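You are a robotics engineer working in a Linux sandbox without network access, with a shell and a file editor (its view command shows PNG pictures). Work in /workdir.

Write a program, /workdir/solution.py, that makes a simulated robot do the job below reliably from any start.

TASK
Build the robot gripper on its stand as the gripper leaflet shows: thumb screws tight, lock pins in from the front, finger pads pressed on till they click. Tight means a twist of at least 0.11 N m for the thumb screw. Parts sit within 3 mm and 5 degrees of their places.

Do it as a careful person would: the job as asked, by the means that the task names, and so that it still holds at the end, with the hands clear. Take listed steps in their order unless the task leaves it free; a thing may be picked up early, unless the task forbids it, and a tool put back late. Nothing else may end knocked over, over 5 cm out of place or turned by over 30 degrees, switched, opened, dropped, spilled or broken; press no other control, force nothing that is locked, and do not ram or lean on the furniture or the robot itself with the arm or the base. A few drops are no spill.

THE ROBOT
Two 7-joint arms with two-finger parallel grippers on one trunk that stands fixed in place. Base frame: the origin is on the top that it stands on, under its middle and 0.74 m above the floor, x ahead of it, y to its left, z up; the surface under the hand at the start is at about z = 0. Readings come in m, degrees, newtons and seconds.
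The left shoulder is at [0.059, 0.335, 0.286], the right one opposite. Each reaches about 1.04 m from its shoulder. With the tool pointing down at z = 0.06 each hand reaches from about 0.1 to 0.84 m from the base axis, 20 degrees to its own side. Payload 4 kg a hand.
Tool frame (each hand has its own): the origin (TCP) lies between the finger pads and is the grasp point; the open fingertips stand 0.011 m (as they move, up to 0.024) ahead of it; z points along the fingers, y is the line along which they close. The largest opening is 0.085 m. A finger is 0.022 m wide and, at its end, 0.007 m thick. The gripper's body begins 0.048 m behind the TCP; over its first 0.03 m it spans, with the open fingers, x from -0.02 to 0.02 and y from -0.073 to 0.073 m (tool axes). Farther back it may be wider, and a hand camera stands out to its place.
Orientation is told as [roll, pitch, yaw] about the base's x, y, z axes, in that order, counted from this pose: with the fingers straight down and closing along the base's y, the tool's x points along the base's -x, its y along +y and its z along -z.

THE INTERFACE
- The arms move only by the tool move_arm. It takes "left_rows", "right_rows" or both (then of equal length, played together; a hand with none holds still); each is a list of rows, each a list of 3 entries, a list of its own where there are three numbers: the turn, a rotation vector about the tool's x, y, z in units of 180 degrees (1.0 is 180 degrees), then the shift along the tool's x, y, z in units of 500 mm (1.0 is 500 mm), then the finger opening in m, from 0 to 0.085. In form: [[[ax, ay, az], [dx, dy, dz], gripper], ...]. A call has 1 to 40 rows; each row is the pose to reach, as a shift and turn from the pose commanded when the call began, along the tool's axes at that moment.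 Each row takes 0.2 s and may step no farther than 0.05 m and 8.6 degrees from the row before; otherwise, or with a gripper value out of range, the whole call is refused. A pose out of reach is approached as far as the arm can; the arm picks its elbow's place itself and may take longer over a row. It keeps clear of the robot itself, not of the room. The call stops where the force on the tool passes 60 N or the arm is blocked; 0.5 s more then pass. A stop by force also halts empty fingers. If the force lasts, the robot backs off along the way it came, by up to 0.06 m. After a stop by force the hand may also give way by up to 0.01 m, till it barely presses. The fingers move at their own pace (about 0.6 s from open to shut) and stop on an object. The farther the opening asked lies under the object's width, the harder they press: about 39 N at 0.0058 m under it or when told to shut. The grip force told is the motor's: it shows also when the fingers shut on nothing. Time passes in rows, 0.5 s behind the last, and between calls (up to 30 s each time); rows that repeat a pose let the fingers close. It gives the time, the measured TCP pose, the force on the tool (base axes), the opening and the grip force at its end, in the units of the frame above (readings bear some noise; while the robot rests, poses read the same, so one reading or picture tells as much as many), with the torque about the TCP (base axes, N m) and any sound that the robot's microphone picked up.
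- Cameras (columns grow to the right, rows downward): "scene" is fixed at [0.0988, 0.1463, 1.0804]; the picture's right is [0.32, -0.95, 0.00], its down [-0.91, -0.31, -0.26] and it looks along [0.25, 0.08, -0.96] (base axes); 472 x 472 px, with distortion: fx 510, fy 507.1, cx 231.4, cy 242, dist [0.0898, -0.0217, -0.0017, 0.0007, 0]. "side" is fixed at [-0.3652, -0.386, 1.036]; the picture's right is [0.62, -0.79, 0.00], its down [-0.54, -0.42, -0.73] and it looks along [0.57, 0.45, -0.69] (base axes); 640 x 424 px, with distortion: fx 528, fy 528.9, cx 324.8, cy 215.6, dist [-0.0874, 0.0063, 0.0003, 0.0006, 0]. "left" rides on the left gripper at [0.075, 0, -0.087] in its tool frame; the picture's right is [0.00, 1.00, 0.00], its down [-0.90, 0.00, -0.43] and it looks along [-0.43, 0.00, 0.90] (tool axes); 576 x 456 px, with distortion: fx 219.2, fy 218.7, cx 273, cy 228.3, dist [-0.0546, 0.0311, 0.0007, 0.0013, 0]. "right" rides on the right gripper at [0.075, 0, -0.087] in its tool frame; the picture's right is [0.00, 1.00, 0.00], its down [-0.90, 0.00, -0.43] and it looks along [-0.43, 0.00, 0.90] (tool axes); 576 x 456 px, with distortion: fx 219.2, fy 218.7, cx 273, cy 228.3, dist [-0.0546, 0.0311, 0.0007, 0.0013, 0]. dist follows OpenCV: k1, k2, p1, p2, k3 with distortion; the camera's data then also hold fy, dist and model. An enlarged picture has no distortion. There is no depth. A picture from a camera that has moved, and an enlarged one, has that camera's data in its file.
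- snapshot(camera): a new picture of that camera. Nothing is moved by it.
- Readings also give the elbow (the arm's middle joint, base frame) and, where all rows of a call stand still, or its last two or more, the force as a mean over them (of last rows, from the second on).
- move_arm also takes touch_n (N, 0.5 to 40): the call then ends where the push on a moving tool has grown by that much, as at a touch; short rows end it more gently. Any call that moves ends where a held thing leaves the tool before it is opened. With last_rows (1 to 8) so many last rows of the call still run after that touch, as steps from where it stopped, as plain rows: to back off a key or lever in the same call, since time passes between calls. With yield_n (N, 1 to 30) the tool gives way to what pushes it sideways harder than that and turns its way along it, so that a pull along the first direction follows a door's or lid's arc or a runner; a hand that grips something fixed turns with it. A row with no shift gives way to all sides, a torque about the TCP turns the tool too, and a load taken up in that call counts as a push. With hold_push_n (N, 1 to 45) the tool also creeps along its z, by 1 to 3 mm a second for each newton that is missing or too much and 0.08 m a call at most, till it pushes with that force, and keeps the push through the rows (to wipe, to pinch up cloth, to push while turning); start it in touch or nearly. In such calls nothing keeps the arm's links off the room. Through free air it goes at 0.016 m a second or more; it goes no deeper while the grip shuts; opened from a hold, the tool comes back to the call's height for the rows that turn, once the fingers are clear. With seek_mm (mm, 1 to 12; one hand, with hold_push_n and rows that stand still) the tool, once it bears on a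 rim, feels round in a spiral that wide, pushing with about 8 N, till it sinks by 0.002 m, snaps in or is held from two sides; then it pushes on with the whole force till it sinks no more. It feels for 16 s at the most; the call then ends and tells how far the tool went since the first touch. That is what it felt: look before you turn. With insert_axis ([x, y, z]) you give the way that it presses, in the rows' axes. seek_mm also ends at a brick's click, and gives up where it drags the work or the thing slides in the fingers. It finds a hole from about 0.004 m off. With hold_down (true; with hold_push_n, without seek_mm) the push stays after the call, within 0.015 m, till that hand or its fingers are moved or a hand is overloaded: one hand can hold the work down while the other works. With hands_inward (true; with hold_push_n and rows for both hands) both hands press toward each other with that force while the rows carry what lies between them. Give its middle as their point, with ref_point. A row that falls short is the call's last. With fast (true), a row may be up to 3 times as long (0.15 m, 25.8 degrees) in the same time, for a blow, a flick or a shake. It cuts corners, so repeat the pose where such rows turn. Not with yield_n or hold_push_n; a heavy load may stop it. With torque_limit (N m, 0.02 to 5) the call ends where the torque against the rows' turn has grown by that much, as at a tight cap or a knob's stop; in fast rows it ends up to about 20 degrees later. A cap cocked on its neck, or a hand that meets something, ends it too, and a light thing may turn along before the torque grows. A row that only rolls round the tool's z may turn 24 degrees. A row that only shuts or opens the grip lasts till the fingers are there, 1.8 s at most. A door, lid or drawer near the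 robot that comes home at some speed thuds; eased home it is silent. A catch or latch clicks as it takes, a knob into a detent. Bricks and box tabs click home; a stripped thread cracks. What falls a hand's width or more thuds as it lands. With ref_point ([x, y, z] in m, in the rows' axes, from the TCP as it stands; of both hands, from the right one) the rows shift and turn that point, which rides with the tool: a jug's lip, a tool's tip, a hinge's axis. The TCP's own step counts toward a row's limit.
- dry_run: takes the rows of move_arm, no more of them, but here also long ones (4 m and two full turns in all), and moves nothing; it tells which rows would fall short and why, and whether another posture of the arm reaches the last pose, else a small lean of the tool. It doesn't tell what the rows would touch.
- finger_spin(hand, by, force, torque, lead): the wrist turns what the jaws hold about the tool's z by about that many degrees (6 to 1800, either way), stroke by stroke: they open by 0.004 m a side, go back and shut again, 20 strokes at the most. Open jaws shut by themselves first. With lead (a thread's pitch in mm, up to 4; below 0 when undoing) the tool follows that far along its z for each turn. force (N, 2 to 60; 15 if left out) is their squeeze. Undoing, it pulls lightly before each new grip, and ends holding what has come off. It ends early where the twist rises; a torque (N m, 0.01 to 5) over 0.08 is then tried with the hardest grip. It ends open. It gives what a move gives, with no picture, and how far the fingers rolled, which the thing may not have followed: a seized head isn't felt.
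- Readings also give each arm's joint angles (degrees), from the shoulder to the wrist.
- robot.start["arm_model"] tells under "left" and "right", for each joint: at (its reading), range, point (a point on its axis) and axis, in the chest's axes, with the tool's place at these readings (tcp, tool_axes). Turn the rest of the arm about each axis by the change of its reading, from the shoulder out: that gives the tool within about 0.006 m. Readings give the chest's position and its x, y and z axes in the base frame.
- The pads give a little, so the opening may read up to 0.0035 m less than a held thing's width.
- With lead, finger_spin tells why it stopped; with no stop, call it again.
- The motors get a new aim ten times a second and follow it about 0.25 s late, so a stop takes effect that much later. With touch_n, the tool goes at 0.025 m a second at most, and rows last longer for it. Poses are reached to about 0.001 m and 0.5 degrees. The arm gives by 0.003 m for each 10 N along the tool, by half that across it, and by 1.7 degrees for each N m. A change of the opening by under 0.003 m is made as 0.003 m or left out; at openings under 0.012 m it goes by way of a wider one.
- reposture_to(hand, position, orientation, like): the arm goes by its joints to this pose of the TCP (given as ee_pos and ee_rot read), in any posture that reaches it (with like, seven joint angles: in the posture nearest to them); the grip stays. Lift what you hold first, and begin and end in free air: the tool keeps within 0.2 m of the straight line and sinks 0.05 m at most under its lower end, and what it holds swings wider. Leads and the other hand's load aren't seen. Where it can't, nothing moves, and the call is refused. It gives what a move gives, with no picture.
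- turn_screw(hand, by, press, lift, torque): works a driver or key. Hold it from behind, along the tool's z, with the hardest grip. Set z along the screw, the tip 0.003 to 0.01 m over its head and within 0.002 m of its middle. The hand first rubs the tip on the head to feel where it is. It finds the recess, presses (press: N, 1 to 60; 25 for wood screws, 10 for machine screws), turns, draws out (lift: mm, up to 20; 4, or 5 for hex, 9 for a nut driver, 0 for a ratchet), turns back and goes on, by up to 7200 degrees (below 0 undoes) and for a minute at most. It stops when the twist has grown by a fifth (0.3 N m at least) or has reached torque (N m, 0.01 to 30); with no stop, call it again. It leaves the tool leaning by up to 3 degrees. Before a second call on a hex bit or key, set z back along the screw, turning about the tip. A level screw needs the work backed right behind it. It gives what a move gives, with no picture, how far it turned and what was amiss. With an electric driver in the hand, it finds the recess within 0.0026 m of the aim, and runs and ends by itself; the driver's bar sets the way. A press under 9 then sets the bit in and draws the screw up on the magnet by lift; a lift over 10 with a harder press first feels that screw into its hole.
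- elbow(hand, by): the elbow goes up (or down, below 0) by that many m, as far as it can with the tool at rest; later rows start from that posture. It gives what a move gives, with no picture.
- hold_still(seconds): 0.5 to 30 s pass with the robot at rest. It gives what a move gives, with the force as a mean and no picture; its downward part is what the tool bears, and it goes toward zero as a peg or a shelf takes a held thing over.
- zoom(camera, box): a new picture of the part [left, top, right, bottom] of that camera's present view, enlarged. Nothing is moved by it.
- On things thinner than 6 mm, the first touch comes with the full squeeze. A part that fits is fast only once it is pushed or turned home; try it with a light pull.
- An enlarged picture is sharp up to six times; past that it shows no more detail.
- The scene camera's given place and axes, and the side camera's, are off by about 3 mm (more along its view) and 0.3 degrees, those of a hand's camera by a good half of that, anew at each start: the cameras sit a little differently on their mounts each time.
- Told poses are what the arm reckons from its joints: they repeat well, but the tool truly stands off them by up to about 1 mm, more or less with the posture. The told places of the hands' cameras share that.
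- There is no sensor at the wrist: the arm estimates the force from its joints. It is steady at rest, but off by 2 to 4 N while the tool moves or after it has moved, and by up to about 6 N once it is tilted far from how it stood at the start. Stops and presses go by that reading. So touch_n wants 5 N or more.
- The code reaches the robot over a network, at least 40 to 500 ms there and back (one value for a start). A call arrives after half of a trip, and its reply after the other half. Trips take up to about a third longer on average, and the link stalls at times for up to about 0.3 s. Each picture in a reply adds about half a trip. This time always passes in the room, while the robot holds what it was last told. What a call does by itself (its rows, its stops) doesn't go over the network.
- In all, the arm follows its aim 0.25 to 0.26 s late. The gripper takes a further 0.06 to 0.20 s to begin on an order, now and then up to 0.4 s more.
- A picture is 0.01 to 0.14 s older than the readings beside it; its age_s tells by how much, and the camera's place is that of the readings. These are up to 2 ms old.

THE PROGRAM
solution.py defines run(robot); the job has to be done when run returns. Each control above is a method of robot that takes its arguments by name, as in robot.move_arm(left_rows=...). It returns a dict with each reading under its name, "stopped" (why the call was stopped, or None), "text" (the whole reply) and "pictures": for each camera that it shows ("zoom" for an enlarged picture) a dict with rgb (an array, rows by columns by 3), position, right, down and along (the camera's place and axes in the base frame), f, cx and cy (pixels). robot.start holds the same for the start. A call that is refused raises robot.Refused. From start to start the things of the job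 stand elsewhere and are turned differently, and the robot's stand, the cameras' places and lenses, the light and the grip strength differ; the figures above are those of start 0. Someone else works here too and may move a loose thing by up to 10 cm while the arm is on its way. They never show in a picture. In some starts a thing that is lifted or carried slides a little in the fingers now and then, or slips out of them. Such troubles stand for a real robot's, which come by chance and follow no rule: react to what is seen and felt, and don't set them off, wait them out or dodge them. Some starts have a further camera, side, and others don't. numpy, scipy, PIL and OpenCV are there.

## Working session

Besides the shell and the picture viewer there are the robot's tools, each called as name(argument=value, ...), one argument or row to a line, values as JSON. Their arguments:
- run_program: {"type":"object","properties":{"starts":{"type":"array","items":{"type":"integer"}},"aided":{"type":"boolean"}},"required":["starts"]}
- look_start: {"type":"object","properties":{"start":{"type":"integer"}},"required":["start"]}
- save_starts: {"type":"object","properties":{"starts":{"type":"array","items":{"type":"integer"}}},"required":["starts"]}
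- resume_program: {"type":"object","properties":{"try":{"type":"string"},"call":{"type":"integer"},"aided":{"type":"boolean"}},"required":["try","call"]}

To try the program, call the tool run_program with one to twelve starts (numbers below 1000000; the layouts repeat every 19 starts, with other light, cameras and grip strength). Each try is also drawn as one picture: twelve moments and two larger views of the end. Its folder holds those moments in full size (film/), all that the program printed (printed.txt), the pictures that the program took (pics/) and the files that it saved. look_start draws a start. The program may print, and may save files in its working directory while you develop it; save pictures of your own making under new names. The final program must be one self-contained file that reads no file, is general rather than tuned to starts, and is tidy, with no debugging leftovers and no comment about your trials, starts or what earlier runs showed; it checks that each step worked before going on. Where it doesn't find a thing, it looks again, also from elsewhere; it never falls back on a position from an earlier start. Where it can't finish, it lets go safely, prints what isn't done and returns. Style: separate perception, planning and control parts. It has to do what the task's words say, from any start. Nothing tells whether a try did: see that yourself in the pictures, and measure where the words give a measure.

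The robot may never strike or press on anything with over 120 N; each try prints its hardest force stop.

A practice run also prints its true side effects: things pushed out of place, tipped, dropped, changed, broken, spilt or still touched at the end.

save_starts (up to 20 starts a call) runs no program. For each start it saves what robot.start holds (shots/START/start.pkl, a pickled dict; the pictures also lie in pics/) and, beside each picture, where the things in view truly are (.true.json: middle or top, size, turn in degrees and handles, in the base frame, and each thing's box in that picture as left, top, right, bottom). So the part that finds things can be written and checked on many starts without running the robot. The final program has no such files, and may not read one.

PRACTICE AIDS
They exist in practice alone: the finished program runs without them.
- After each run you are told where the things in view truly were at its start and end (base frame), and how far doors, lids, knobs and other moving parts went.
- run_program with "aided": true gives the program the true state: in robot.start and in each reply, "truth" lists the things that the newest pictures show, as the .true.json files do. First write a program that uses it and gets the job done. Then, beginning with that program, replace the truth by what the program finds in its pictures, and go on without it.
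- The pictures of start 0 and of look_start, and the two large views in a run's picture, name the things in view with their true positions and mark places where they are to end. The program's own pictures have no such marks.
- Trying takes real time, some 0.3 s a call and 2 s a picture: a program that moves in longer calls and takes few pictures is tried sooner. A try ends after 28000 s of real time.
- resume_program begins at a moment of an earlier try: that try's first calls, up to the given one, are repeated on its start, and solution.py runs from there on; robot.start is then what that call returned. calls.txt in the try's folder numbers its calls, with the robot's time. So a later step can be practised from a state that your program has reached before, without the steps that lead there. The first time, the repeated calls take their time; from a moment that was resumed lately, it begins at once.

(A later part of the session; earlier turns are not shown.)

```bash
cd /workdir; cat dev/m42_handle.py dev/m50_job.py
```

```text
from m41_hands import *
# ---8<---
class Handling:
    """One part's trip in one hand: taking it, carrying it, and laying it down or putting it in.

    held is the part's pose in the tool's frame for as long as the fingers have it.
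    """

    def __init__(self, shop, part, visit):
        self.shop, self.scene, self.part, self.kind = shop, shop.scene, part, part.kind
        self.arm, self.visit, self.held, self.width = shop.arms[visit.hand], visit, None, None

    @property
    def grip(self):
        return Grips([(inverse(self.held), self.visit.width, 0)])

    def _view_past(self, shape, T):
        return self.arm.view_of(shape, T, held=[(self.kind.shape, self.held)])

    def _approach(self):
        """Brings the open fingers round the part, measuring it on the way."""
        arm, part, visit = self.arm, self.part, self.visit
        self.shop.bring(visit.hand, visit.empty_path()[1], visit.posture)
        arm.set_opening(visit.opening)
        likeness, planned, views = inverse(part.pose) @ visit.part_pose, part.pose, []

        def look():
            views.append(arm.view_of(self.kind.shape, part.pose, 0.008))
            if not self.scene.remeasure(part, views):
                raise Lost(f"the {self.kind.name} isn't where it was")
            visit.part_pose = part.pose @ likeness

        if arm.has_in_sight(part.middle):
            look()
        arm.move(visit.empty_path()[0])
        look()
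        distance, degrees = apart(planned, part.pose)
        if distance > 0.006 or degrees > 12:
            raise Trouble(f"the {self.kind.name} lies otherwise than planned for")
        arm.move(visit.tool @ pose((0, 0, -0.03)))
        arm.move(visit.tool, step=0.004, touch_n=8)
        look()
        arm.move(visit.tool)

    def _close(self, opening=0.0):
        self.arm.set_opening(opening)
        self.width = self.arm.width
        if not -0.004 < self.width - self.visit.width < 0.002:
            self.held = None
            raise Trouble(f"the fingers didn't close on the {self.kind.name} as planned")
        if self.held is None:
            self.held = centred(inverse(self.arm.pose) @ self.visit.part_pose, self.visit.grip, self.visit.width)

    def _draw_out(self):
        """Draws a pin out of its block in a light grip, and lets go if it binds and drags the loose board."""
        arm, start, pull = self.arm, self.visit.tool, self.visit.way[0] / 3
        mouth = self.scene.holder_of(self.part).pose[:3, 3]
        self.scene.follow_board(mouth, arm.view(Arm.WHOLE), 0 * pull)
        self._close(self.visit.width - 1.2 * MM)
        for n in (1, 2, 3):
            arm.move(shifted(start, n * pull), step=0.003)
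            if self.scene.follow_board(mouth, arm.view(Arm.WHOLE), pull) > 3 * MM:
                self.release()
                raise Trouble(f"the {self.kind.name} binds in its holder")
        self._close()

    def take(self):
        self._approach()
        if self.kind is PIN and self.scene.holder_of(self.part):
            self._draw_out()
        else:
            self._close()
            if not self.arm.try_move(*[shifted(self.visit.tool, offset) for offset in self.visit.way],
                                     step=0.006, touch_n=25):
                self.arm.try_move(self.visit.tool, step=0.003, touch_n=10)
                self.release()
                raise Trouble(f"the {self.kind.name} doesn't come free")
        self.check_hold()
        self.arm.move(self.visit.loaded_path()[-1])

    def nudge(self):
        """Grips a fitted part, slides it along the visit's way and lets go."""
        self._approach()
        self._close()
        self.arm.try_move(shifted(self.arm.aim, self.visit.way[0]), step=0.001, touch_n=15)
        self.release()

    def check_hold(self):
        """Makes sure that the part is still in the fingers, and measures how it sits there."""
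        self.part.pose, found = self.arm.pose @ self.held, None
        if self.arm.width > self.width - 0.004:
            view = self.arm.view_of(self.kind.shape, self.part.pose, 0.006)
            others = self.scene.near(self.part.middle, self.kind.shape.radius + 0.03, [self.part])
            found = held_pose(self.kind, self.held, [view], self.arm.pose, others)
        if found is None:
            self.held = None
            raise Lost(f"the {self.kind.name} has slipped out of the fingers")
        self.held = found[0]
        self.part.pose = self.arm.pose @ self.held

    def has_slid(self):
        """Whether the part sits in the fingers otherwise than its visit was planned for."""
        distance, degrees = apart(inverse(self.held), self.visit.grip)
        return distance > 2 * MM or degrees > 4

    def carry(self, visit):
        self.visit = visit
        load = place(self.held, self.kind.shape.skin[::10, :3])
        self.shop.motions.furnish(self.scene, [self.part])
        self.shop.bring(visit.hand, visit.loaded_path()[-1], visit.posture, load)
        self.check_hold()

    def tool_for(self, T, height=0.0):
        """The pose of the tool that brings the part to a pose, or to some height along that pose's z."""
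        return T @ pose((0, 0, height)) @ inverse(self.held)

    def release(self):
        """Opens the fingers and draws them back; gives pictures of the part as it is left."""
        self.part.pose, self.held = self.arm.pose @ self.held, None
        self.arm.set_opening(self.visit.opening)
        views = [self.arm.view_of(self.kind.shape, self.part.pose)]
        back = self.arm.aim @ pose((0, 0, -Visit.BACK))
        self.arm.move(self.arm.aim @ pose((0, 0, -0.02)), step=0.01)
        self.arm.move(back)
        views.append(self.arm.view_of(self.kind.shape, self.part.pose, 0.008))
        self.arm.move(cruising(back))
        return views

    def lay_down(self):
        """Sets the carried part down on the bench."""
        goal = self.visit.part_pose
        self.arm.move(self.tool_for(shifted(goal, 0.012 * Z)))
        self.check_hold()
        self.arm.try_move(self.tool_for(shifted(goal, -0.002 * Z)), step=0.0012, touch_n=5)
        if not self.scene.remeasure(self.part, self.release(), 4 * MM):
            raise Lost(f"the {self.kind.name} didn't stay where it was laid")

    def _short_of(self, goal):
        """How far the part still is from a pose, along the way in."""
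        return float(((self.arm.pose @ self.held)[:3, 3] - goal[:3, 3]) @ goal[:3, 2])

    def _push_on(self, goal, force):
        """Goes straight on from where the part is till it meets a force."""
        way = self._short_of(goal) + 0.002 + force * Arm.GIVE
        self.arm.try_move(shifted(self.arm.aim, -way * goal[:3, 2]), step=0.0006, touch_n=force)

    def _insert(self, goal, push):
        """Puts the lined-up part in; true if it went all the way."""
        kind, arm = self.kind, self.arm
        arm.move(self.tool_for(goal, kind.travel + 0.002))
        arm.try_move(self.tool_for(goal, -0.001), step=0.0015, touch_n=6)
        note("touch", self._short_of(goal), inverse(goal) @ arm.pose @ self.held)
        if self._short_of(goal) > kind.falls + kind.snaps + 0.0015:
            arm.seek(-goal[:3, 2], 8)
            note("seek", self._short_of(goal), inverse(goal) @ arm.pose @ self.held)
        if push > 12 and self._short_of(goal) < kind.snaps + 0.003:
            self._push_on(goal, push)
            note("push", self._short_of(goal), inverse(goal) @ arm.pose @ self.held)
        self.check_hold()
        note("end", self._short_of(goal), inverse(goal) @ arm.pose @ self.held)
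        return self._short_of(goal) < kind.falls + 0.0025

    def put_in(self, seat):
        """Puts the carried part into a seat or holder, measuring both just before it."""
        likeness = inverse(seat.pose) @ self.visit.part_pose @ pose((0, 0, -self.kind.falls))
        views = [self._view_past(SEAT_FRAME, seat.pose)]
        self.scene.measure_seat(seat, views, [self.part])
        for _ in range(3):
            self.arm.move(self.tool_for(seat.pose @ likeness, self.kind.travel + 0.006))
            self.check_hold()
            views[1:] = [self._view_past(SEAT_FRAME, seat.pose)]
            self.scene.measure_seat(seat, views, [self.part])
            goal = seat.pose @ likeness
            if self._insert(goal, seat.push):
                return self.release()
            self.arm.move(shifted(self.arm.aim, goal[:3, 2] * (self.kind.travel + 0.006 - self._short_of(goal))),
                          step=0.003)
            self.check_hold()
        raise Trouble(f"the {self.kind.name} doesn't go in")


def tighten(shop, seat):
    """Turns a screw that stands in its hole till it is tight, holding it high to keep off the rack's post."""
    grip = pose((0, 0, 0.0295 + fingertip(0.02)), TOOL_DOWN)
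    tools = [seat.pose @ pose(rotation=turn(Z, yaw)) @ grip for yaw in range(0, 360, 30)]
    shop.motions.furnish(shop.scene)
    hand, tool, posture = shop.motions.reach(shop.postures, tools)
    arm, offset = shop.bring(hand, cruising(tool), posture), inverse(seat.pose) @ tool
    arm.set_opening(0.03)
    views = [arm.view_of(SEAT_FRAME, seat.pose)]
    arm.move(shifted(tool, 0.04 * Z))
    shop.scene.measure_seat(seat, views + [arm.view_of(SEAT_FRAME, seat.pose)])
    tight = False
    for _ in range(6):
        arm.move(pose((seat.pose @ offset)[:3, 3], arm.aim[:3, :3]), step=0.005, touch_n=10)
        tight = "twist" in arm.spin(720, lead=0.7, torque=0.18)
        if tight:
            break
    arm.move(cruising(arm.aim))
    return tight


def note(*words):
    pass


def centred(held, grip, width):
    """A part's pose in the tool's frame once the pads have closed on it and squared it up."""
    pivot = np.array([0, 0, fingertip(width) - 0.006])
    spin = Rotation.align_vectors([Y], [held[:3, :3] @ grip[:3, 1]])[0].as_matrix()
    T = pose(pivot + spin @ (held[:3, 3] - pivot), spin @ held[:3, :3])
    return shifted(T, -Y * (T @ grip)[1, 3])
from m42_handle import *
# ---8<---
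# ============================================================================
# The job
# ============================================================================


class Job:
    """The leaflet's steps, one part after the other."""

    ATTEMPTS = 9

    def __init__(self, robot):
        self.shop = Workshop(robot)
        self.scene = self.shop.scene
        self.transfers = Transfers(self.shop.motions, self.scene)
        self.handling = None

    def prepare(self):
        self.shop.find_stand()
        self.shop.take_stock()

    def next_part(self, kind, seat):
        for yaw in (180, 90):
            if not self.scene.loose(kind):
                self.shop.take_stock(yaw)
        if not self.scene.loose(kind):
            raise Unfinished(f"no {kind.name} is found")
        return min(self.scene.loose(kind), key=lambda part: np.linalg.norm(part.middle - seat.pose[:3, 3]))

    def move_on(self, part, seat, shunned):
        """Takes a part one leg on its way; true if that leg ends in its seat."""
        taking, leaving, stop = self.transfers.plan(part, seat, self.shop.in_use, shunned)
        handling = self.handling = Handling(self.shop, part, taking)
        handling.take()
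        handling.carry(leaving)
        if stop and handling.has_slid():
            leaving = self.transfers.seat_site(part, stop, handling.grip).best_visit([leaving.hand], False)
            if not leaving:
                raise Trouble(f"the {part.kind.name} has slid in the fingers")
            handling.carry(leaving)
        if not stop:
            handling.lay_down()
            return False
        views = handling.put_in(stop)
        if stop is not seat and not self.scene.remeasure(part, views):
            raise Lost(f"the {part.kind.name} didn't stay in its holder")
        return stop is seat

    def let_go(self):
        """After trouble: lays down what a hand still holds, and lifts that hand clear."""
        handling, self.handling = self.handling, None
        if handling and handling.held is not None:
            handling.arm.try_move(cruising(handling.arm.aim))
            handling.carry(self.transfers.set_aside(handling.part, handling.arm.hand, handling.grip))
            handling.lay_down()
        self.shop.lift_hands()

    def standing_out(self, part, number):
        """How far a part stands out of its seat, by a look from two sides."""
        misfit = self.scene.misfit(part, number, self.shop.look_at_assembly())
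        note("misfit", misfit)
        if misfit is None:
            raise Lost(f"the {part.kind.name} isn't seen in its seat")
        if part.kind is PINION:
            self.scene.slide_jaws(self.scene.closed + np.radians(heading(misfit[:3, 0])) * PITCH_RADIUS)
        if part.kind is RACK and number == 0:
            self.scene.slide_jaws(self.scene.closed + misfit[0, 3])
        return misfit[2, 3] + part.kind.shape.radius * np.radians(max(0.0, angle(misfit[:3, 2], Z) - 2))

    def secure(self, part, number):
        """Checks a part that has been put in, and tightens it if it is a screw."""
        proud = self.standing_out(part, number)
        if part.kind is SCREW and proud < SCREW.falls + 0.0025:
            if not tighten(self.shop, self.scene.seat(SCREW, number)):
                raise Trouble("the thumb screw doesn't get tight")
            proud = self.standing_out(part, number)
        if proud > 0.0015:
            raise Trouble(f"the {part.kind.name} isn't home")
        part.number, part.pose = number, self.scene.home(part.kind, number)

    def fit_part(self, kind, number):
        shunned = []
        for _ in range(self.ATTEMPTS):
            seat = self.scene.seat(kind, number)
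            part = self.next_part(kind, seat)
            try:
                if self.move_on(part, seat, shunned):
                    return self.secure(part, number)
            except Trouble as trouble:
                print(f"Trying again: {trouble}.")
                if self.handling and not isinstance(trouble, Lost):
                    shunned.append(self.handling.visit.tool)
                self.let_go()
                if isinstance(trouble, Lost):
                    self.shop.find_again(part)
        raise Unfinished(f"the {kind.name} couldn't be fitted")

    def centre_jaws(self, tolerance):
        """Slides the jaws back to their places, if they have left them."""
        for _ in range(3):
            note("closed", self.scene.closed)
            if abs(self.scene.closed) < tolerance:
                return
            handles = [self.scene.fitted(PAD, n) or self.scene.fitted(FINGER, n) or self.scene.fitted(RACK, n)
                       for n in (0, 1)]
            for part in filter(None, handles):
                visit = self.transfers.nudge(part, -self.scene.closed * part.pose[:3, 0])
                if visit:
                    self.handling = Handling(self.shop, part, visit)
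                    self.handling.nudge()
                    self.scene.slide_jaws(0.0)
                    self.shop.look_at_assembly()
                    break

    def build(self):
        for kind in STEPS:
            for number in range(len(kind.seats)):
                if not self.scene.fitted(kind, number):
                    self.fit_part(kind, number)
                    if kind is not PINION:
                        self.centre_jaws(0.002)
        self.centre_jaws(0.0008)
        for arm in self.shop.arms.values():
            self.shop.park(arm)


def run(robot):
    job = Job(robot)
    job.prepare()
    job.build()
```

```bash
cd /workdir; cat dev/m40_arm.py dev/m41_hands.py
```

```text
from m33_grasp import *
# ---8<---
# ============================================================================
# Control
# ============================================================================


class Arm:
    """One arm with its gripper and camera, driven by the robot's calls."""

    WIDEST, GIVE, WHOLE = 0.085, 0.0003, (60, 0, 516, 361)

    def __init__(self, robot, hand):
        self.robot, self.hand, self.reading = robot, hand, robot.start
        self.opening, self.mount, self.aim = self.WIDEST, NOMINAL_MOUNT, self.pose
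        first = robot.start["pictures"][hand]
        self.size, self.f = np.array(first["rgb"].shape[1::-1]), first["f"]
        self.centre = np.array([first["cx"], first["cy"]])

    def _read(self, name):
        return np.array(self.reading[f"{self.hand}_{name}"], float)

    @property
    def pose(self):
        spin = Rotation.from_euler("xyz", self._read("ee_rot"), degrees=True).as_matrix()
        return pose(self._read("ee_pos"), spin @ TOOL_DOWN)

    @property
    def posture(self):
        return self._read("joint angles")

    @property
    def width(self):
        return float(self._read("width"))

    @property
    def force(self):
        return self._read("force")

    @property
    def clicked(self):
        return "click" in self.reading["text"]

    def _note(self, reading, aim=None):
        """Keeps a reply and the pose that the next call's rows will count from; true if it got to its aim."""
        self.reading = reading
        distance, degrees = apart(self.pose, self.pose if aim is None else aim)
        arrived = not reading["stopped"] and distance < 3 * MM and degrees < 2
        self.aim = aim if arrived and aim is not None else self.pose
        return arrived

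    def _play(self, poses, **options):
        """One call whose rows are these poses."""
        rows = [[(rotvec(T[:3, :3]) / np.pi).round(7).tolist(), (T[:3, 3] / 0.5).round(7).tolist(), self.opening]
                for T in inverse(self.aim) @ np.array(poses)]
        reading = self.robot.move_arm(**{f"{self.hand}_rows": rows}, **options)
        return self._note(reading, None if "hold_push_n" in options else poses[-1])

    def try_move(self, *poses, step=0.04, **options):
        """Goes through poses in straight lines; false if it was stopped or fell short."""
        rows = []
        for a, b in itertools.pairwise([self.aim, *poses]):
            distance, degrees = apart(a, b)
            count = int(max(distance / step, degrees / 7)) + 1
            rows += [between(a, b, (n + 1) / count) for n in range(count)]
        return all(self._play(rows[first:first + 40], **options) for first in range(0, len(rows), 40))

    def move(self, *poses, **options):
        if not self.try_move(*poses, **options):
            raise Trouble(f"the {self.hand} hand didn't get where it should ({self.reading['stopped']})")

    def set_opening(self, opening):
        self.opening = float(np.clip(opening, 0, self.WIDEST))
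        self._play([self.aim])

    def seek(self, direction, force):
        """Pushes along a direction and feels round for the way in."""
        self._play([self.aim] * 5, hold_push_n=force, seek_mm=2, insert_axis=(direction @ self.aim[:3, :3]).tolist())

    def reposture(self, T, posture):
        """Goes to a pose by the joints; false if the robot knows no way there."""
        angles = Rotation.from_matrix(T[:3, :3] @ TOOL_DOWN).as_euler("xyz", degrees=True)
        try:
            reading = self.robot.reposture_to(hand=self.hand, position=T[:3, 3].tolist(),
                                              orientation=angles.tolist(), like=posture.tolist())
        except self.robot.Refused:
            return False
        if not self._note(reading, T):
            raise Trouble(f"the {self.hand} arm was stopped on its way ({reading['stopped']})")
        return True

    def spin(self, degrees, **options):
        self._note(self.robot.finger_spin(hand=self.hand, by=degrees, **options))
        return self.reading["text"]

    def picture(self, box):
        return self.robot.zoom(camera=self.hand, box=[int(round(n)) for n in box])["pictures"]["zoom"]

    def view(self, box, held=()):
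        """An enlarged part of the camera's picture; held are (shape, pose in the tool's frame) pairs."""
        gap = max(0.0, self.width - 1.5 * MM * (self.opening < self.width - 2 * MM))
        blockers = [(shape, self.pose @ T) for shape, T in [(hand_shape(gap), pose()), *held]]
        return View(self.picture(box), self.pose @ self.mount, blockers)

    def box_round(self, points, margin=0.0):
        """The part of the camera's picture that shows points with a margin, in the picture's proportions."""
        seen = place(inverse(self.pose @ self.mount), points)
        depth = np.maximum(seen[:, 2:], 0.03)
        pixels, extra = self.centre + self.f * seen[:, :2] / depth, self.f * margin / depth
        low, high = (pixels - extra).min(0), (pixels + extra).max(0)
        half = self.size / 2 * np.clip(((high - low) / self.size).max(), 1 / 6, 1)
        middle = np.clip((low + high) / 2, half, self.size - half)
        return np.r_[middle - half, middle + half]

    def view_of(self, shape, T, margin=0.004, held=()):
        return self.view(self.box_round(place(T, shape.corners), margin), held)

    def has_in_sight(self, point):
        """Whether the camera sees a point past the hand itself."""
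        x, y, z = place(inverse(self.pose @ self.mount), point)
        return abs(x) < z and -0.85 * z < y < 0.1 * z

    def calibrate(self):
        """Finds from the open pads how the camera sits on the tool."""
        pads = np.vstack([solid.corners for solid in pad_solids(self.width)])
        for margin in (0.004, 0.008, 0.012):
            picture = self.picture(self.box_round(place(self.pose, pads), margin))
            axes = np.array([picture["right"], picture["down"], picture["along"]]).T
            told = pose(NOMINAL_MOUNT[:3, 3], Rotation.from_matrix(self.pose[:3, :3].T @ axes).as_matrix())
            found = camera_mount(picture, told, self.width)
            self.mount = told if found is None else found
            if found is not None:
                return
from m40_arm import *
# ---8<---
SEAT_FRAME = Shape([Solid(block(60, 60, (-10, 30)), "steel")])
ASSEMBLY_FRAME = Shape([Solid(np.vstack([block(148, (-48, 27), (-33, 25)), block(56, 20, (70, 78))]), "steel")])


class Lost(Trouble):
    """A part isn't where it was thought to be."""


class Workshop:
    """Both arms at the bench: getting about, and looking for things."""

    SURVEY = [(0.135, 0.38), (-0.115, 0.38), (-0.115, 0.14), (0.135, 0.14),
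              (0.135, -0.1), (-0.115, -0.1), (-0.115, -0.34), (0.135, -0.34)]
    TILES = [(117 + 152 * i, 10 + 120 * j, 277 + 152 * i, 136 + 120 * j) for i in (0, 1) for j in (0, 1)]

    def __init__(self, robot):
        self.arms = {hand: Arm(robot, hand) for hand in HANDS}
        self.motions = Motions(robot.start)
        self.scene = Scene(self.motions.stand)
        self.in_use = HANDS[0]

    @property
    def postures(self):
        return {hand: arm.posture for hand, arm in self.arms.items()}

    def travel(self, arm, posture, T=None, load=NO_LOAD):
        """Takes an arm to a posture; a stretch that the robot won't go by its joints is gone in rows."""
        joints = self.motions.arms[arm.hand]
        stages = [arm.posture, *self.motions.transit(arm.hand, arm.posture, posture, arm.width, load)]
        for start, end in itertools.pairwise(stages):
            *way, last = joints.forward(Motions.sweep(start, end))[2][1:]
            last = T if T is not None and end is stages[-1] else last
            if not arm.reposture(last, end):
                arm.move(*way, last)
                arm.reposture(last, end)

    def park(self, arm):
        waiting = np.r_[Motions.WAITING[:6], np.clip(arm.posture[6], -150, 150)]
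        if np.abs(waiting - arm.posture).max() > 8:
            self.travel(arm, waiting)

    def lift_hands(self):
        """Opens each hand that is down at the work a little, and draws it back and up."""
        for arm in self.arms.values():
            if arm.pose[2, 3] < CRUISE - 0.01:
                arm.set_opening(max(arm.opening, arm.width + 0.005 * (arm.opening < arm.width - 0.002)))
                back = arm.aim @ pose((0, 0, -Visit.BACK))
                arm.try_move(back, cruising(back), step=0.02)

    def bring(self, hand, T, posture, load=NO_LOAD):
        """Takes a hand to a pose, once the other is out of the way."""
        self.park(self.arms[other_hand(hand)])
        self.travel(self.arms[hand], posture, T, load)
        self.in_use = hand
        return self.arms[hand]

    def find_stand(self):
        """Looks for the housing from where the hands are, then from higher up and to both sides."""
        for arm in self.arms.values():
            arm.calibrate()
        for yaw in (0, 25, -50):
            overheads = []
            for arm in self.arms.values():
                if yaw:
                    arm.move(pose(arm.pose[:3, 3] + 0.04 * Z, turn(Z, yaw) @ arm.pose[:3, :3]))
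                overheads.append(Overhead([arm.view((x, 20, x + 300, 257)) for x in (0, 276)], 2 * MM))
            self.scene.find_housing(overheads)
            if self.scene.housing is not None:
                return
        raise Trouble("the housing on its stand isn't found")

    def survey(self, yaw=0):
        """Pictures of the whole workplace from above, in groups that share an eye."""
        self.motions.furnish(self.scene)
        groups = []
        for offset in self.SURVEY:
            station = self.motions.station(HANDS if offset[1] > 0 else HANDS[::-1],
                                           self.scene.housing[:2, 3] + offset, yaw)
            if station:
                arm = self.bring(*station)
                arm.set_opening(Arm.WIDEST)
                groups.append([arm.view(tile) for tile in self.TILES])
        return groups

    def look_round(self, point, radius, count=2, first=0):
        """Overheads of a place from several sides."""
        self.motions.furnish(self.scene)
        toward = heading(point - [0.05, 0, 0])
        rim = point + radius * np.array([X, Y, -X, -Y])
        sights = [turn(Z, toward + first + yaw) @ [np.sin(lean), 0, -np.cos(lean)]
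                  for lean in (0.35, 0.15) for yaw in (50, -70, 170, -10, 110, -130)]
        overheads = []
        for sight in sights:
            found = self.motions.viewpoint(self.postures, point, sight, max(0.26, 2.4 * radius))
            if found:
                arm = self.bring(*found)
                arm.set_opening(Arm.WIDEST)
                overheads.append(Overhead([arm.view(arm.box_round(rim, 0.01))], MM))
            if len(overheads) == count:
                break
        return overheads

    def look_at_assembly(self):
        """Two pictures of the housing from its front, with the jaws measured in them."""
        self.motions.furnish(self.scene)
        point, views = place(self.scene.housing, (0, -0.01, 0.012)), []
        for sides in ((35, 55, 15, 80, 110), (-35, -55, -15, -80, -110)):
            sights = (self.scene.housing[:3, :3] @ turn(Z, yaw) @ turn(X, lean) @ -Z for lean in (35, 22) for yaw in sides)
            found = next(filter(None, (self.motions.viewpoint(self.postures, point, sight, 0.25) for sight in sights)), None)
            if found:
                arm = self.bring(*found)
                arm.set_opening(Arm.WIDEST)
                views.append(self.scene.anchored(arm.view_of(ASSEMBLY_FRAME, self.scene.housing)))
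        if not views:
            raise Trouble("no hand can look at the housing")
        self.scene.measure_jaws(views)
        return views

    def find_near(self, kind, point, radius, first=0):
        """Looks closely for missing parts of a kind about a point."""
        overheads = self.look_round(np.r_[point[:2], 0.02], radius + kind.shape.radius, 2, first)
        if overheads:
            rounds = 3 if radius < 0.05 else 2
            return self.scene.find_loose(kind, overheads, (point[:2], np.full(2, radius)), rounds, least=0.52)
        return []

    def follow_up(self, kind, doubtful):
        for lead in doubtful[:3]:
            if self.scene.missing(kind) and lead.score > 0.22:
                self.find_near(kind, place(lead.pose, kind.shape.middle), 0.025)

    def take_stock(self, yaw=0):
        """Surveys the bench and looks for all that is still missing."""
        groups = self.survey(yaw)
        self.scene.find_fixtures([Overhead(views, 3 * MM) for views in groups])
        overheads = [Overhead(views, MM) for views in groups]
        self.scene.find_in_holders(overheads)
        doubtful = {kind: self.scene.find_loose(kind, overheads, self.scene.area)
                    for kind in (COVER, PAD, SENSOR, PIN, PINION, CAMERA, FINGER, RACK, SCREW)}
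        for kind, leads in doubtful.items():
            self.follow_up(kind, leads)

    def find_again(self, part):
        """Forgets where a part was and looks for it: there, then all about, then on the whole bench."""
        kind, point = part.kind, part.middle
        self.scene.parts.remove(part)
        self.follow_up(kind, self.find_near(kind, point, 0.12))
        if self.scene.missing(kind):
            self.take_stock(180)
```

```bash
cd /workdir; cat dev/m22_scene.py dev/m20_view.py
```

```text
from m21_search import *
# ---8<---
SURE, LIKELY = 0.6, 0.4


class Part:
    """One part; once it is fitted, it has the number of its seat."""

    def __init__(self, kind, T):
        self.kind, self.pose, self.number = kind, T, None

    @property
    def middle(self):
        return place(self.pose, self.kind.shape.middle)


class Seat:
    """A place that a part is put into: an offset from the pose of a shape that can be measured.

    host is the part that has this shape, if it is one; push is the force with which it goes home.
    """

    def __init__(self, shape, base, offset, push, host=None):
        self.shape, self.base, self.offset, self.push, self.host = shape, base, offset, push, host

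    @property
    def pose(self):
        return self.base @ self.offset

    def holds(self, part):
        """Whether a part is in this place, wholly or partly."""
        offset = inverse(self.pose) @ part.pose
        return (np.hypot(*offset[:2, 3]) < 0.005 and -0.004 < offset[2, 3] < part.kind.travel
                and angle(offset[:3, 2], Z) < 15)


class Scene:
    """All that has been found on the bench; closed tells how far the jaws have slid inward."""

    def __init__(self, robot_stand):
        self.robot_stand, self.housing, self.leaflet, self.boards, self.parts = robot_stand, None, None, [], []
        self.closed = 0.0

    def things(self, without=(), board=BOARD):
        """(shape, pose) pairs of all that is known, but for some parts."""
        fixed = [(self.robot_stand, pose()), (HOUSING, self.housing), (LEAFLET, self.leaflet),
                 *[(board, T) for T in self.boards], *[(CRADLE, T) for T in self.boards[:1]]]
        return ([(shape, T) for shape, T in fixed if T is not None]
                + [(part.kind.shape, part.pose) for part in self.parts if part not in without])

    def near(self, point, reach, without=()):
        return [(shape, T) for shape, T in self.things(without)
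                if np.linalg.norm(place(T, shape.middle) - point) < reach + shape.radius]

    @property
    def area(self):
        """The part of the bench that belongs to this job: middle and half size."""
        return self.housing[:2, 3] + [0, 0.04], np.array([0.38, 0.55])

    def missing(self, kind):
        return len(kind.seats) - sum(part.kind is kind for part in self.parts)

    def loose(self, kind):
        return [part for part in self.parts if part.kind is kind and part.number is None]

    def fitted(self, kind, number):
        return next((part for part in self.parts if part.kind is kind and part.number == number), None)

    def home(self, kind, number):
        """The pose of a fitted part, as the jaws stand now."""
        if kind is PINION:
            return self.housing @ kind.seats[0] @ pose(rotation=turn(Z, np.degrees(self.closed / PITCH_RADIUS)))
        return self.housing @ pose(X * self.closed * (1 - 2 * number) * (kind in JAW_PARTS)) @ kind.seats[number]

    def slide_jaws(self, closed):
        self.closed = closed
        for part in self.parts:
            if part.number is not None:
                part.pose = self.home(part.kind, part.number)

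    def seat(self, kind, number):
        """One of the places where a kind of part belongs."""
        host = kind.host and self.fitted(kind.host, number % len(kind.host.seats))
        shape, base = (host.kind.shape, host.pose) if host else (HOUSING, self.housing)
        return Seat(shape, base, inverse(base) @ self.home(kind, number), kind.push, host)

    def holders(self, kind):
        """The places on the boards that are made to hold a kind of part."""
        if kind is CAMERA:
            return [Seat(CRADLE, board, offset, 0) for board in self.boards[:1] for offset in CRADLE_SEATS]
        return [Seat(HOLDERS, board, HOLDER_SEATS[kind], 0) for board in self.boards if kind in (PIN, SCREW, SENSOR)]

    def holder_of(self, part):
        return next((holder for holder in self.holders(part.kind) if holder.holds(part)), None)

    def find_housing(self, overheads):
        found = search(HOUSING, fixture_stances(HOUSING_TOP, range(-30, 31, 3)), overheads,
                       (np.array([0.35, 0.1]), np.array([0.35, 0.7])), 1, self.things())
        if found and found[0].score > 0.5:
            self.housing = found[0].pose

    def find_fixtures(self, overheads):
        """Measures the housing better and looks for the boards and the leaflet, if they aren't known yet."""
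        self.housing = fit(HOUSING, self.housing, views_of(HOUSING, self.housing, overheads, 8),
                           (2, 2, 0.2, 0.02, 0.02, 1)).pose
        if len(self.boards) < 2:
            found = search(BOARD, fixture_stances(0, range(-46, 47, 2)), overheads, self.area,
                           2 - len(self.boards), self.things())
            self.boards = sorted(self.boards + [s.pose for s in found if s.score > LIKELY], key=lambda T: T[1, 3])
        if self.leaflet is None:
            behind = self.housing[:2, 3] + [0.22, 0], np.array([0.16, 0.3])
            found = search(LOWEST_PANELS, fixture_stances(0, range(-30, 31)), overheads, behind, 1, self.things())
            if found and found[0].score > 0.3:
                slides = np.array([found[0].pose @ pose(x * X) for x in np.arange(-0.2, 0.2, 0.002)])
                self.leaflet = slides[np.argmax(sum(o.without([]).rate(LOWEST_PANELS, slides) for o in overheads))]

    def _add(self, kind, sightings, least):
        for s in sorted(sightings, key=lambda s: -s.score):
            free = all(overlap(kind.shape, s.pose, part.kind.shape, part.pose) < 0.15 for part in self.parts)
            if s.score > least and free and self.missing(kind):
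                self.parts.append(Part(kind, s.pose))

    def find_in_holders(self, overheads):
        for (kind, held_at), board in itertools.product(HOLDER_SEATS.items(), self.boards):
            guess = board @ held_at
            views = views_of(kind.shape, guess, overheads)
            if views and self.missing(kind):
                self._add(kind, [fit(kind.shape, guess, views, (1.5, 1.5, 0.5, 1, 1, 1), None,
                                     self.near(guess[:3, 3], 0.05), 1.5 * MM)], 0.45)

    def find_loose(self, kind, overheads, area, rounds=2, rise=(-4, 22), least=SURE):
        """Adds the kind's parts that are seen for sure and gives the doubtful finds.

        The first round tries the usual ways to lie, the second all steady ones, the third any way.
        """
        doubtful = []
        for ups in kind.ways_to_lie[:rounds]:
            if ups and self.missing(kind):
                found = search(kind.shape, stances_of(kind, ups, overheads[0].cell), overheads, area,
                               self.missing(kind) + 1, self.things(board=HOLDERS), rise, 5)
                self._add(kind, found, SURE)
                doubtful += found
        self._add(kind, doubtful, least)
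        return [s for s in distinct(kind.shape, doubtful) if all(s.pose is not part.pose for part in self.parts)]

    def measure(self, shape, T, views, spread, without=(), reach=2 * MM):
        """Fits a thing anew, with all else that is known hiding it."""
        others = [(s, P) for s, P in self.near(place(T, shape.middle), shape.radius + 0.08, without) if P is not T]
        return fit(shape, T, views, spread, None, others, reach)

    def measure_seat(self, seat, views, without=()):
        spread = (1, 1, 0.6, 0.5, 0.5, 1) if seat.host else (1, 1, 0.6, 0.1, 0.1, 0.3)
        found = self.measure(seat.shape, seat.base, views, spread, [*without, seat.host], 1.5 * MM)
        if found.edges > 0.4:
            seat.base = found.pose

    def remeasure(self, part, views, reach=2.5 * MM):
        """Corrects a loose part's pose from close pictures; false if they don't show it there."""
        kind, held = part.kind, self.holder_of(part)
        tilt = 0.3 if held else 2
        found = self.measure(kind.shape, part.pose, views, (2, 2, 1, tilt, tilt, 0.3 if held else 4), [part], reach)
        level = None if held else kind.levelled(found.pose, 4 if len(views) > 1 else 8)
        if level is not None:
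            flat = self.measure(kind.shape, level, views, (2, 2, 1, 0.05, 0.05, 4), [part], 1 * MM)
            found = flat if flat.score > found.score - 0.04 else found
        if found.score > 0.45:
            part.pose = found.pose
        return found.score > 0.45

    def follow_board(self, point, view, drag):
        """Measures the board at a point anew, which may have been dragged some way, with all that is on it.

        Gives how far it has moved at that point.
        """
        n = np.argmin([np.linalg.norm(board[:3, 3] - point) for board in self.boards])
        found = fit_from_many(BOARD, [shifted(self.boards[n], drag * share) for share in (0, 0.5, 1)], [view],
                              (3, 3, 0.1, 0.02, 0.02, 2), pose(point), (), 3 * MM)
        change = found.pose @ inverse(self.boards[n]) if found.edges > 0.35 else pose()
        for part in self.parts:
            if np.all(np.abs(place(inverse(self.boards[n]), part.middle)[:2]) < BOARD.corners.max(0)[:2]):
                part.pose = change @ part.pose
        self.boards[n] = change @ self.boards[n]
        return np.linalg.norm(place(change, point) - point)

    def anchored(self, view):
        """A picture of the housing, its camera moved so that it shows the housing just where that is known to be."""
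        found = self.measure(HOUSING, self.housing, [view], (1.5, 1.5, 1, 0.1, 0.1, 0.3))
        return view.moved(self.housing @ inverse(found.pose)) if found.edges > 0.4 else view

    def measure_jaws(self, views):
        """Finds how far the jaws have slid, from the topmost parts on them."""
        shifts = []
        for number in (0, 1):
            part = self.fitted(FINGER, number) or self.fitted(RACK, number)
            if part:
                guesses = [part.pose @ pose(X * shift * MM) for shift in (0, 3, -3, 6, -6)]
                found = fit_from_many(part.kind.shape, guesses, views, (3, 0.3, 0.3, 0.3, 0.3, 0.5), part.pose,
                                      self.near(part.middle, 0.1, [part]), 1.5 * MM, 0.5)
                if found.edges > 0.4:
                    shifts.append((inverse(part.pose) @ found.pose)[0, 3])
        if shifts:
            self.slide_jaws(self.closed + np.mean(shifts))

    def misfit(self, part, number, views):
        """How a part stands off its seat, in the seat's frame; None if it isn't seen there."""
        kind, home = part.kind, self.home(part.kind, number)
        lifts = [pose(Z * height) for height in np.arange(0, kind.travel + 0.004, 0.004)]
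        slides = {RACK: [pose(X * shift * MM) for shift in (0, 3, -3)],
                  PINION: [pose(rotation=turn(Z, yaw)) for yaw in (0, 10, -10)]}.get(kind, [pose()])
        others = self.near(home[:3, 3], kind.shape.radius + 0.1, [part])
        found = max((fit(kind.shape, home @ lift @ slide, views, (2 if kind is RACK else 0.7, 0.7, 3, 1.5, 1.5, 4),
                         home @ lift, others, 1.5 * MM) for lift in lifts for slide in slides), key=lambda s: s.score)
        if found.edges < 0.45 or found.paint < 0.5:
            return None
        part.pose = kind.most_like(found.pose, home)
        return inverse(home) @ part.pose


def held_pose(kind, expected, views, tool, others=()):
    """A part's pose in the tool's frame, from pictures of it in the fingers and the pose that is expected.

    Gives that pose and whether the part has slid; None if it isn't seen.
    """
    frame = tool @ pose((0, 0, 0.012))
    firm = fit(kind.shape, tool @ expected, views, (0.5, 0.15, 0.4, 0.25, 0.8, 0.25), frame, others, 0.8 * MM)
    slid = fit(kind.shape, tool @ expected, views, (4, 0.3, 4, 1, 10, 1), frame, others, 3 * MM)
    if max(firm.score, slid.score) < 0.5:
        pivot = pose((0, 0, 0.012))
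        guesses = [tool @ pose((x * MM, 0, z * MM)) @ pivot @ pose(rotation=turn(Y, a)) @ inverse(pivot) @ expected
                   for a in (0, 12, -12, 25, -25) for x, z in ((0, 4), (4, 0), (-4, 0), (0, -4), (0, 9), (0, 0))]
        slid = fit_from_many(kind.shape, [slid.pose, *guesses], views, (4, 0.3, 4, 1, 10, 1), frame, others, 3 * MM, 0.65)
    found = slid if slid.score > firm.score + 0.05 else firm
    return (inverse(tool) @ found.pose, found is slid) if found.score > 0.35 else None
from m12_kinds import *
# ---8<---
# ============================================================================
# Perception
# ============================================================================


def saturate(contrast):
    """An edge's contrast, in units of the picture's grain, as a strength from 0 to 1."""
    cube = contrast * contrast * contrast
    return cube / (cube + 3.0 ** 3)


class View:
    """An undistorted picture with the pose of its camera (x right, y down, z along)."""

    def __init__(self, picture, camera, blockers=()):
        self.camera, self.eye, self.blockers = camera, camera[:3, 3], list(blockers)
        self.f, self.centre = picture["f"], np.array([picture["cx"], picture["cy"]], float)
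        self.size = np.array(picture["rgb"].shape[1::-1])
        tone = cv2.GaussianBlur(np.sqrt(picture["rgb"].astype(np.float32) + 12) * 3200, (0, 0), 0.8)
        fine = tone - cv2.GaussianBlur(tone, (0, 0), 1.5)
        self.tone, self.grain = tone.astype(np.uint16), max(50.0, 1.5 * float(np.median(np.abs(fine[::3, ::3]))))
        self.paints = self._paints(cv2.GaussianBlur(picture["rgb"], (0, 0), 0.8))

    @staticmethod
    def _paints(rgb):
        """For each pixel, one bit for each paint that it may show."""
        hue, pure, bright = cv2.split(cv2.cvtColor(rgb.astype(np.float32) / 255, cv2.COLOR_RGB2HSV))
        usual = np.percentile(bright[::4, ::4], 70)
        vivid = (pure > 0.42) & (bright > 0.22 * usual)
        may_be = {"steel": ~vivid, "white": (pure < 0.3) & (bright > 0.6 * usual),
                  "dark": ~vivid & (bright < 0.62 * usual),
                  "red": vivid & ((hue > 335) | (hue < 11)), "orange": vivid & (hue > 9) & (hue < 35),
                  "yellow": vivid & (hue > 36) & (hue < 66),
                  "brass": (pure > 0.3) & (bright > 0.22 * usual) & (hue > 28) & (hue < 66),
                  "green": (pure > 0.3) & (bright > 0.22 * usual) & (hue > 105) & (hue < 172)}
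        return sum(may_be[paint].astype(np.uint8) << n for n, paint in enumerate(PAINTS))

    def moved(self, change):
        """The same picture with its camera, and the hand that it shows, moved by a change of pose."""
        other = copy.copy(self)
        other.camera, other.blockers = change @ self.camera, [(shape, change @ T) for shape, T in self.blockers]
        other.eye = other.camera[:3, 3]
        return other

    def project(self, points):
        """Pixels and depths of points."""
        p = (points - self.eye) @ self.camera[:3, :3]
        depth = np.maximum(p[..., 2], 1e-3)
        return self.centre + self.f * p[..., :2] / depth[..., None], depth

    def on_level(self, pixels, z=0.0):
        """The points at a height that pixels show."""
        p = (np.asarray(pixels, float) - self.centre) / self.f
        rays = np.concatenate([p, np.ones_like(p[..., :1])], -1) @ self.camera[:3, :3].T
        return self.eye + rays * ((z - self.eye[2]) / np.minimum(rays[..., 2:], -0.2))

    def shows(self, points, border=4):
        pixels, depth = self.project(points)
        return (depth > 0.02) & (pixels > border).all(-1) & (pixels < self.size - 1 - border).all(-1)

    def open_to(self, points, others=()):
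        """Which points are in the picture and hidden by none of the (shape, pose) pairs."""
        seen = self.shows(points)
        for shape, T in [*self.blockers, *others]:
            back = inverse(T)
            seen[seen] = ~shape.hides(place(back, points[seen]), place(back, self.eye))
        return seen

    def painted(self, points, paints):
        """Which points show the paints (numbers in PAINTS) that they should."""
        pixels = np.clip(self.project(points)[0].round(), 0, self.size - 1).astype(int)
        return (self.paints[pixels[:, 1], pixels[:, 0]] >> paints.astype(np.uint8)) & 1

    def _contrasts(self, pixels, normals, span):
        """The contrast of crisp edges that lie along the given ones, at each pixel's step across them."""
        offsets = np.arange(-span - 6, span + 7)[:, None]
        lines = [cv2.remap(self.tone, ((pixels + side * normals[:, ::-1] * [1, -1])[:, None]
                                       + offsets * normals[:, None]).astype(np.float32),
                           None, cv2.INTER_LINEAR, borderMode=cv2.BORDER_REPLICATE).astype(np.float32)
                 for side in (-2, 0, 2)]
        profile = (lines[0] + lines[1] + lines[2]) / 3
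        slope = (profile[:, 2:] - profile[:, :-2]) / 2
        crisp = slope[:, 4:-4] - 0.3 * (slope[:, :-8] + slope[:, 8:])
        askew = (lines[2] - lines[0])[:, 5:-5] * 0.4
        across, crisp, askew = (np.einsum("nkc,nkc->nk", g, g) for g in (slope[:, 4:-4], crisp, askew))
        return np.sqrt(np.maximum(np.minimum(across, crisp) - askew, 0)) / self.grain

    def matches(self, points, along, reach):
        """For edge points: the picture's edges beside them, as offsets in m and contrasts.

        Also gives, for each point, the way in space along which those offsets count.
        """
        pixels, depth = self.project(points)
        normals = unit(self.project(points + MM * along)[0] - pixels)[:, ::-1] * [-1, 1]
        span = int(np.clip(np.ceil(reach * self.f / np.median(depth)), 3, 60))
        contrasts = self._contrasts(pixels, normals, span)
        before, here, after = contrasts[:, :-2], contrasts[:, 1:-1], contrasts[:, 2:]
        peak = (here > before) & (here >= after)
        fine = np.where(peak, (before - after) / np.minimum(2 * (before - 2 * here + after), -1e-6), 0)
        offsets = (np.arange(-span, span + 1) + fine) * (depth / self.f)[:, None]
        lean = np.sum(normals * (pixels - self.centre), 1) / self.f
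        return offsets, np.where(peak, here, 0), np.c_[normals, -lean] @ self.camera[:3, :3].T


class Sighting:
    """A shape's pose as pictures give it, and how well they bear it out (0 to 1)."""

    def __init__(self, T, edges=0.0, paint=0.0, seen=0.0):
        self.pose, self.edges, self.paint, self.seen = T, edges, paint, seen
        self.score = edges * min(1.0, 0.15 + paint) * min(1.0, 0.3 + seen)


def fit(shape, T, views, spread, frame=None, others=(), reach=2 * MM):
    """Moves a shape from a guessed pose till its edges lie on those of the pictures.

    spread tells how far the guess may be off: in mm along and in degrees about the axes of
    frame (by default the base's, at the shape's middle). The search begins as wide as reach.
    """
    frame = pose(place(T, shape.middle)) if frame is None else frame
    pivot, axes, guess = frame[:3, 3], frame[:3, :3], T
    distances = np.array([np.linalg.norm(place(T, shape.middle) - view.eye) for view in views])
    sway = np.maximum(0.08 * MM, 0.003 * (distances - 0.13)) * (len(views) > 1) + 1e-6
    stiffness = np.r_[np.array(spread[:3]) * MM, np.radians(spread[3:]), np.repeat(sway, 3)] ** -2.0
    change, chosen = np.zeros(len(stiffness)), [None] * len(views)
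    pixel = np.maximum(0.25 * MM, distances / [view.f for view in views])
    for step, width in enumerate(np.r_[reach, np.geomspace(reach, 0.25 * MM, 9), 0.25 * MM]):
        normal, pull, agreed, total, whole = np.diag(stiffness), -stiffness * change, 0.0, 1e-9, 1e-9
        for n, view in enumerate(views):
            eye, own = place(inverse(T), view.eye), slice(6 + 3 * n, 9 + 3 * n)
            if step % 3 == 0:
                facing = shape.edges_facing(eye)
                chosen[n] = facing[view.open_to(place(T, shape.edges[facing, :3]), others)], len(facing)
            if len(chosen[n][0]) < 6:
                continue
            points, along, weight = shape.outline(eye, chosen[n][0])
            points, sigma = place(T, points), max(width, pixel[n])
            offsets, contrast, way = view.matches(points + change[own], along @ T[:3, :3].T, 2.6 * sigma)
            strength = saturate(contrast)
            vote = strength * np.sqrt(contrast) * np.exp(-0.5 * (offsets / sigma) ** 2)
            votes = vote.sum(1) + 1e-9
            trust = 0.5 * weight * votes / (votes + 0.7) / (0.3 * MM + sigma) ** 2
            J = np.zeros((len(points), len(change)))
            J[:, :3], J[:, 3:6], J[:, own] = way @ axes, np.cross(points - pivot - axes @ change[:3], way) @ axes, way
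            normal += J.T @ (J * trust[:, None])
            pull += J.T @ (trust * (vote * offsets).sum(1) / votes)
            agreed += weight @ (strength * np.exp(-0.5 * (offsets / (1.3 * sigma)) ** 2)).max(1)
            total += weight.sum()
            whole = max(whole, len(points) / chosen[n][1])
        change += np.linalg.solve(normal, pull) * (1.3 if width > 0.4 * MM else 1.0)
        spin = Rotation.from_rotvec(axes @ change[3:6]).as_matrix()
        T = pose(pivot + axes @ change[:3] + spin @ (guess[:3, 3] - pivot), spin @ guess[:3, :3])
    return Sighting(T, agreed / total, paint_agreement(shape, T, views, others), whole)


def paint_agreement(shape, T, views, others=()):
    """The share of the shape's visible surface that shows its paint; glare in one picture counts less."""
    shares = []
    for view in views:
        marks = shape.marks(unit(place(inverse(T), view.eye) - shape.middle)[None])[0, shape.EDGE_MARKS:]
        points = place(T, marks[:, :3])
        seen = view.open_to(points, others)
        if seen.any():
            shares.append((view.painted(points[seen], marks[seen, 6]).mean() + 1e-3) * np.ones(seen.sum()))
    shares = np.concatenate(shares or [[0.0]])
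    return float(np.percentile(shares, 75))


def fit_from_many(shape, guesses, views, spread, frame=None, others=(), reach=2 * MM, enough=0.6):
    """The best fit from several guesses, tried in order till one is good enough."""
    best = Sighting(guesses[0])
    for guess in guesses:
        found = fit(shape, guess, views, spread, frame, others, reach)
        best = found if found.score > best.score else best
        if best.score > enough:
            break
    return best


def camera_mount(picture, told, opening):
    """Where a hand's camera truly sits on its tool, from a picture of the open pads (None: not seen)."""
    guesses = [pose(np.array(offset) * MM) for offset in
               sorted(itertools.product((-3, 0, 3), (-3, 0, 3), (0,)), key=np.linalg.norm)]
    found = fit_from_many(Shape(pad_solids(opening), 1.0), guesses, [View(picture, told)],
                          (2, 2, 2, 0.1, 0.1, 0.2), told, reach=2.5 * MM, enough=0.55)
    return inverse(found.pose) @ told if found.score > 0.35 else None
```

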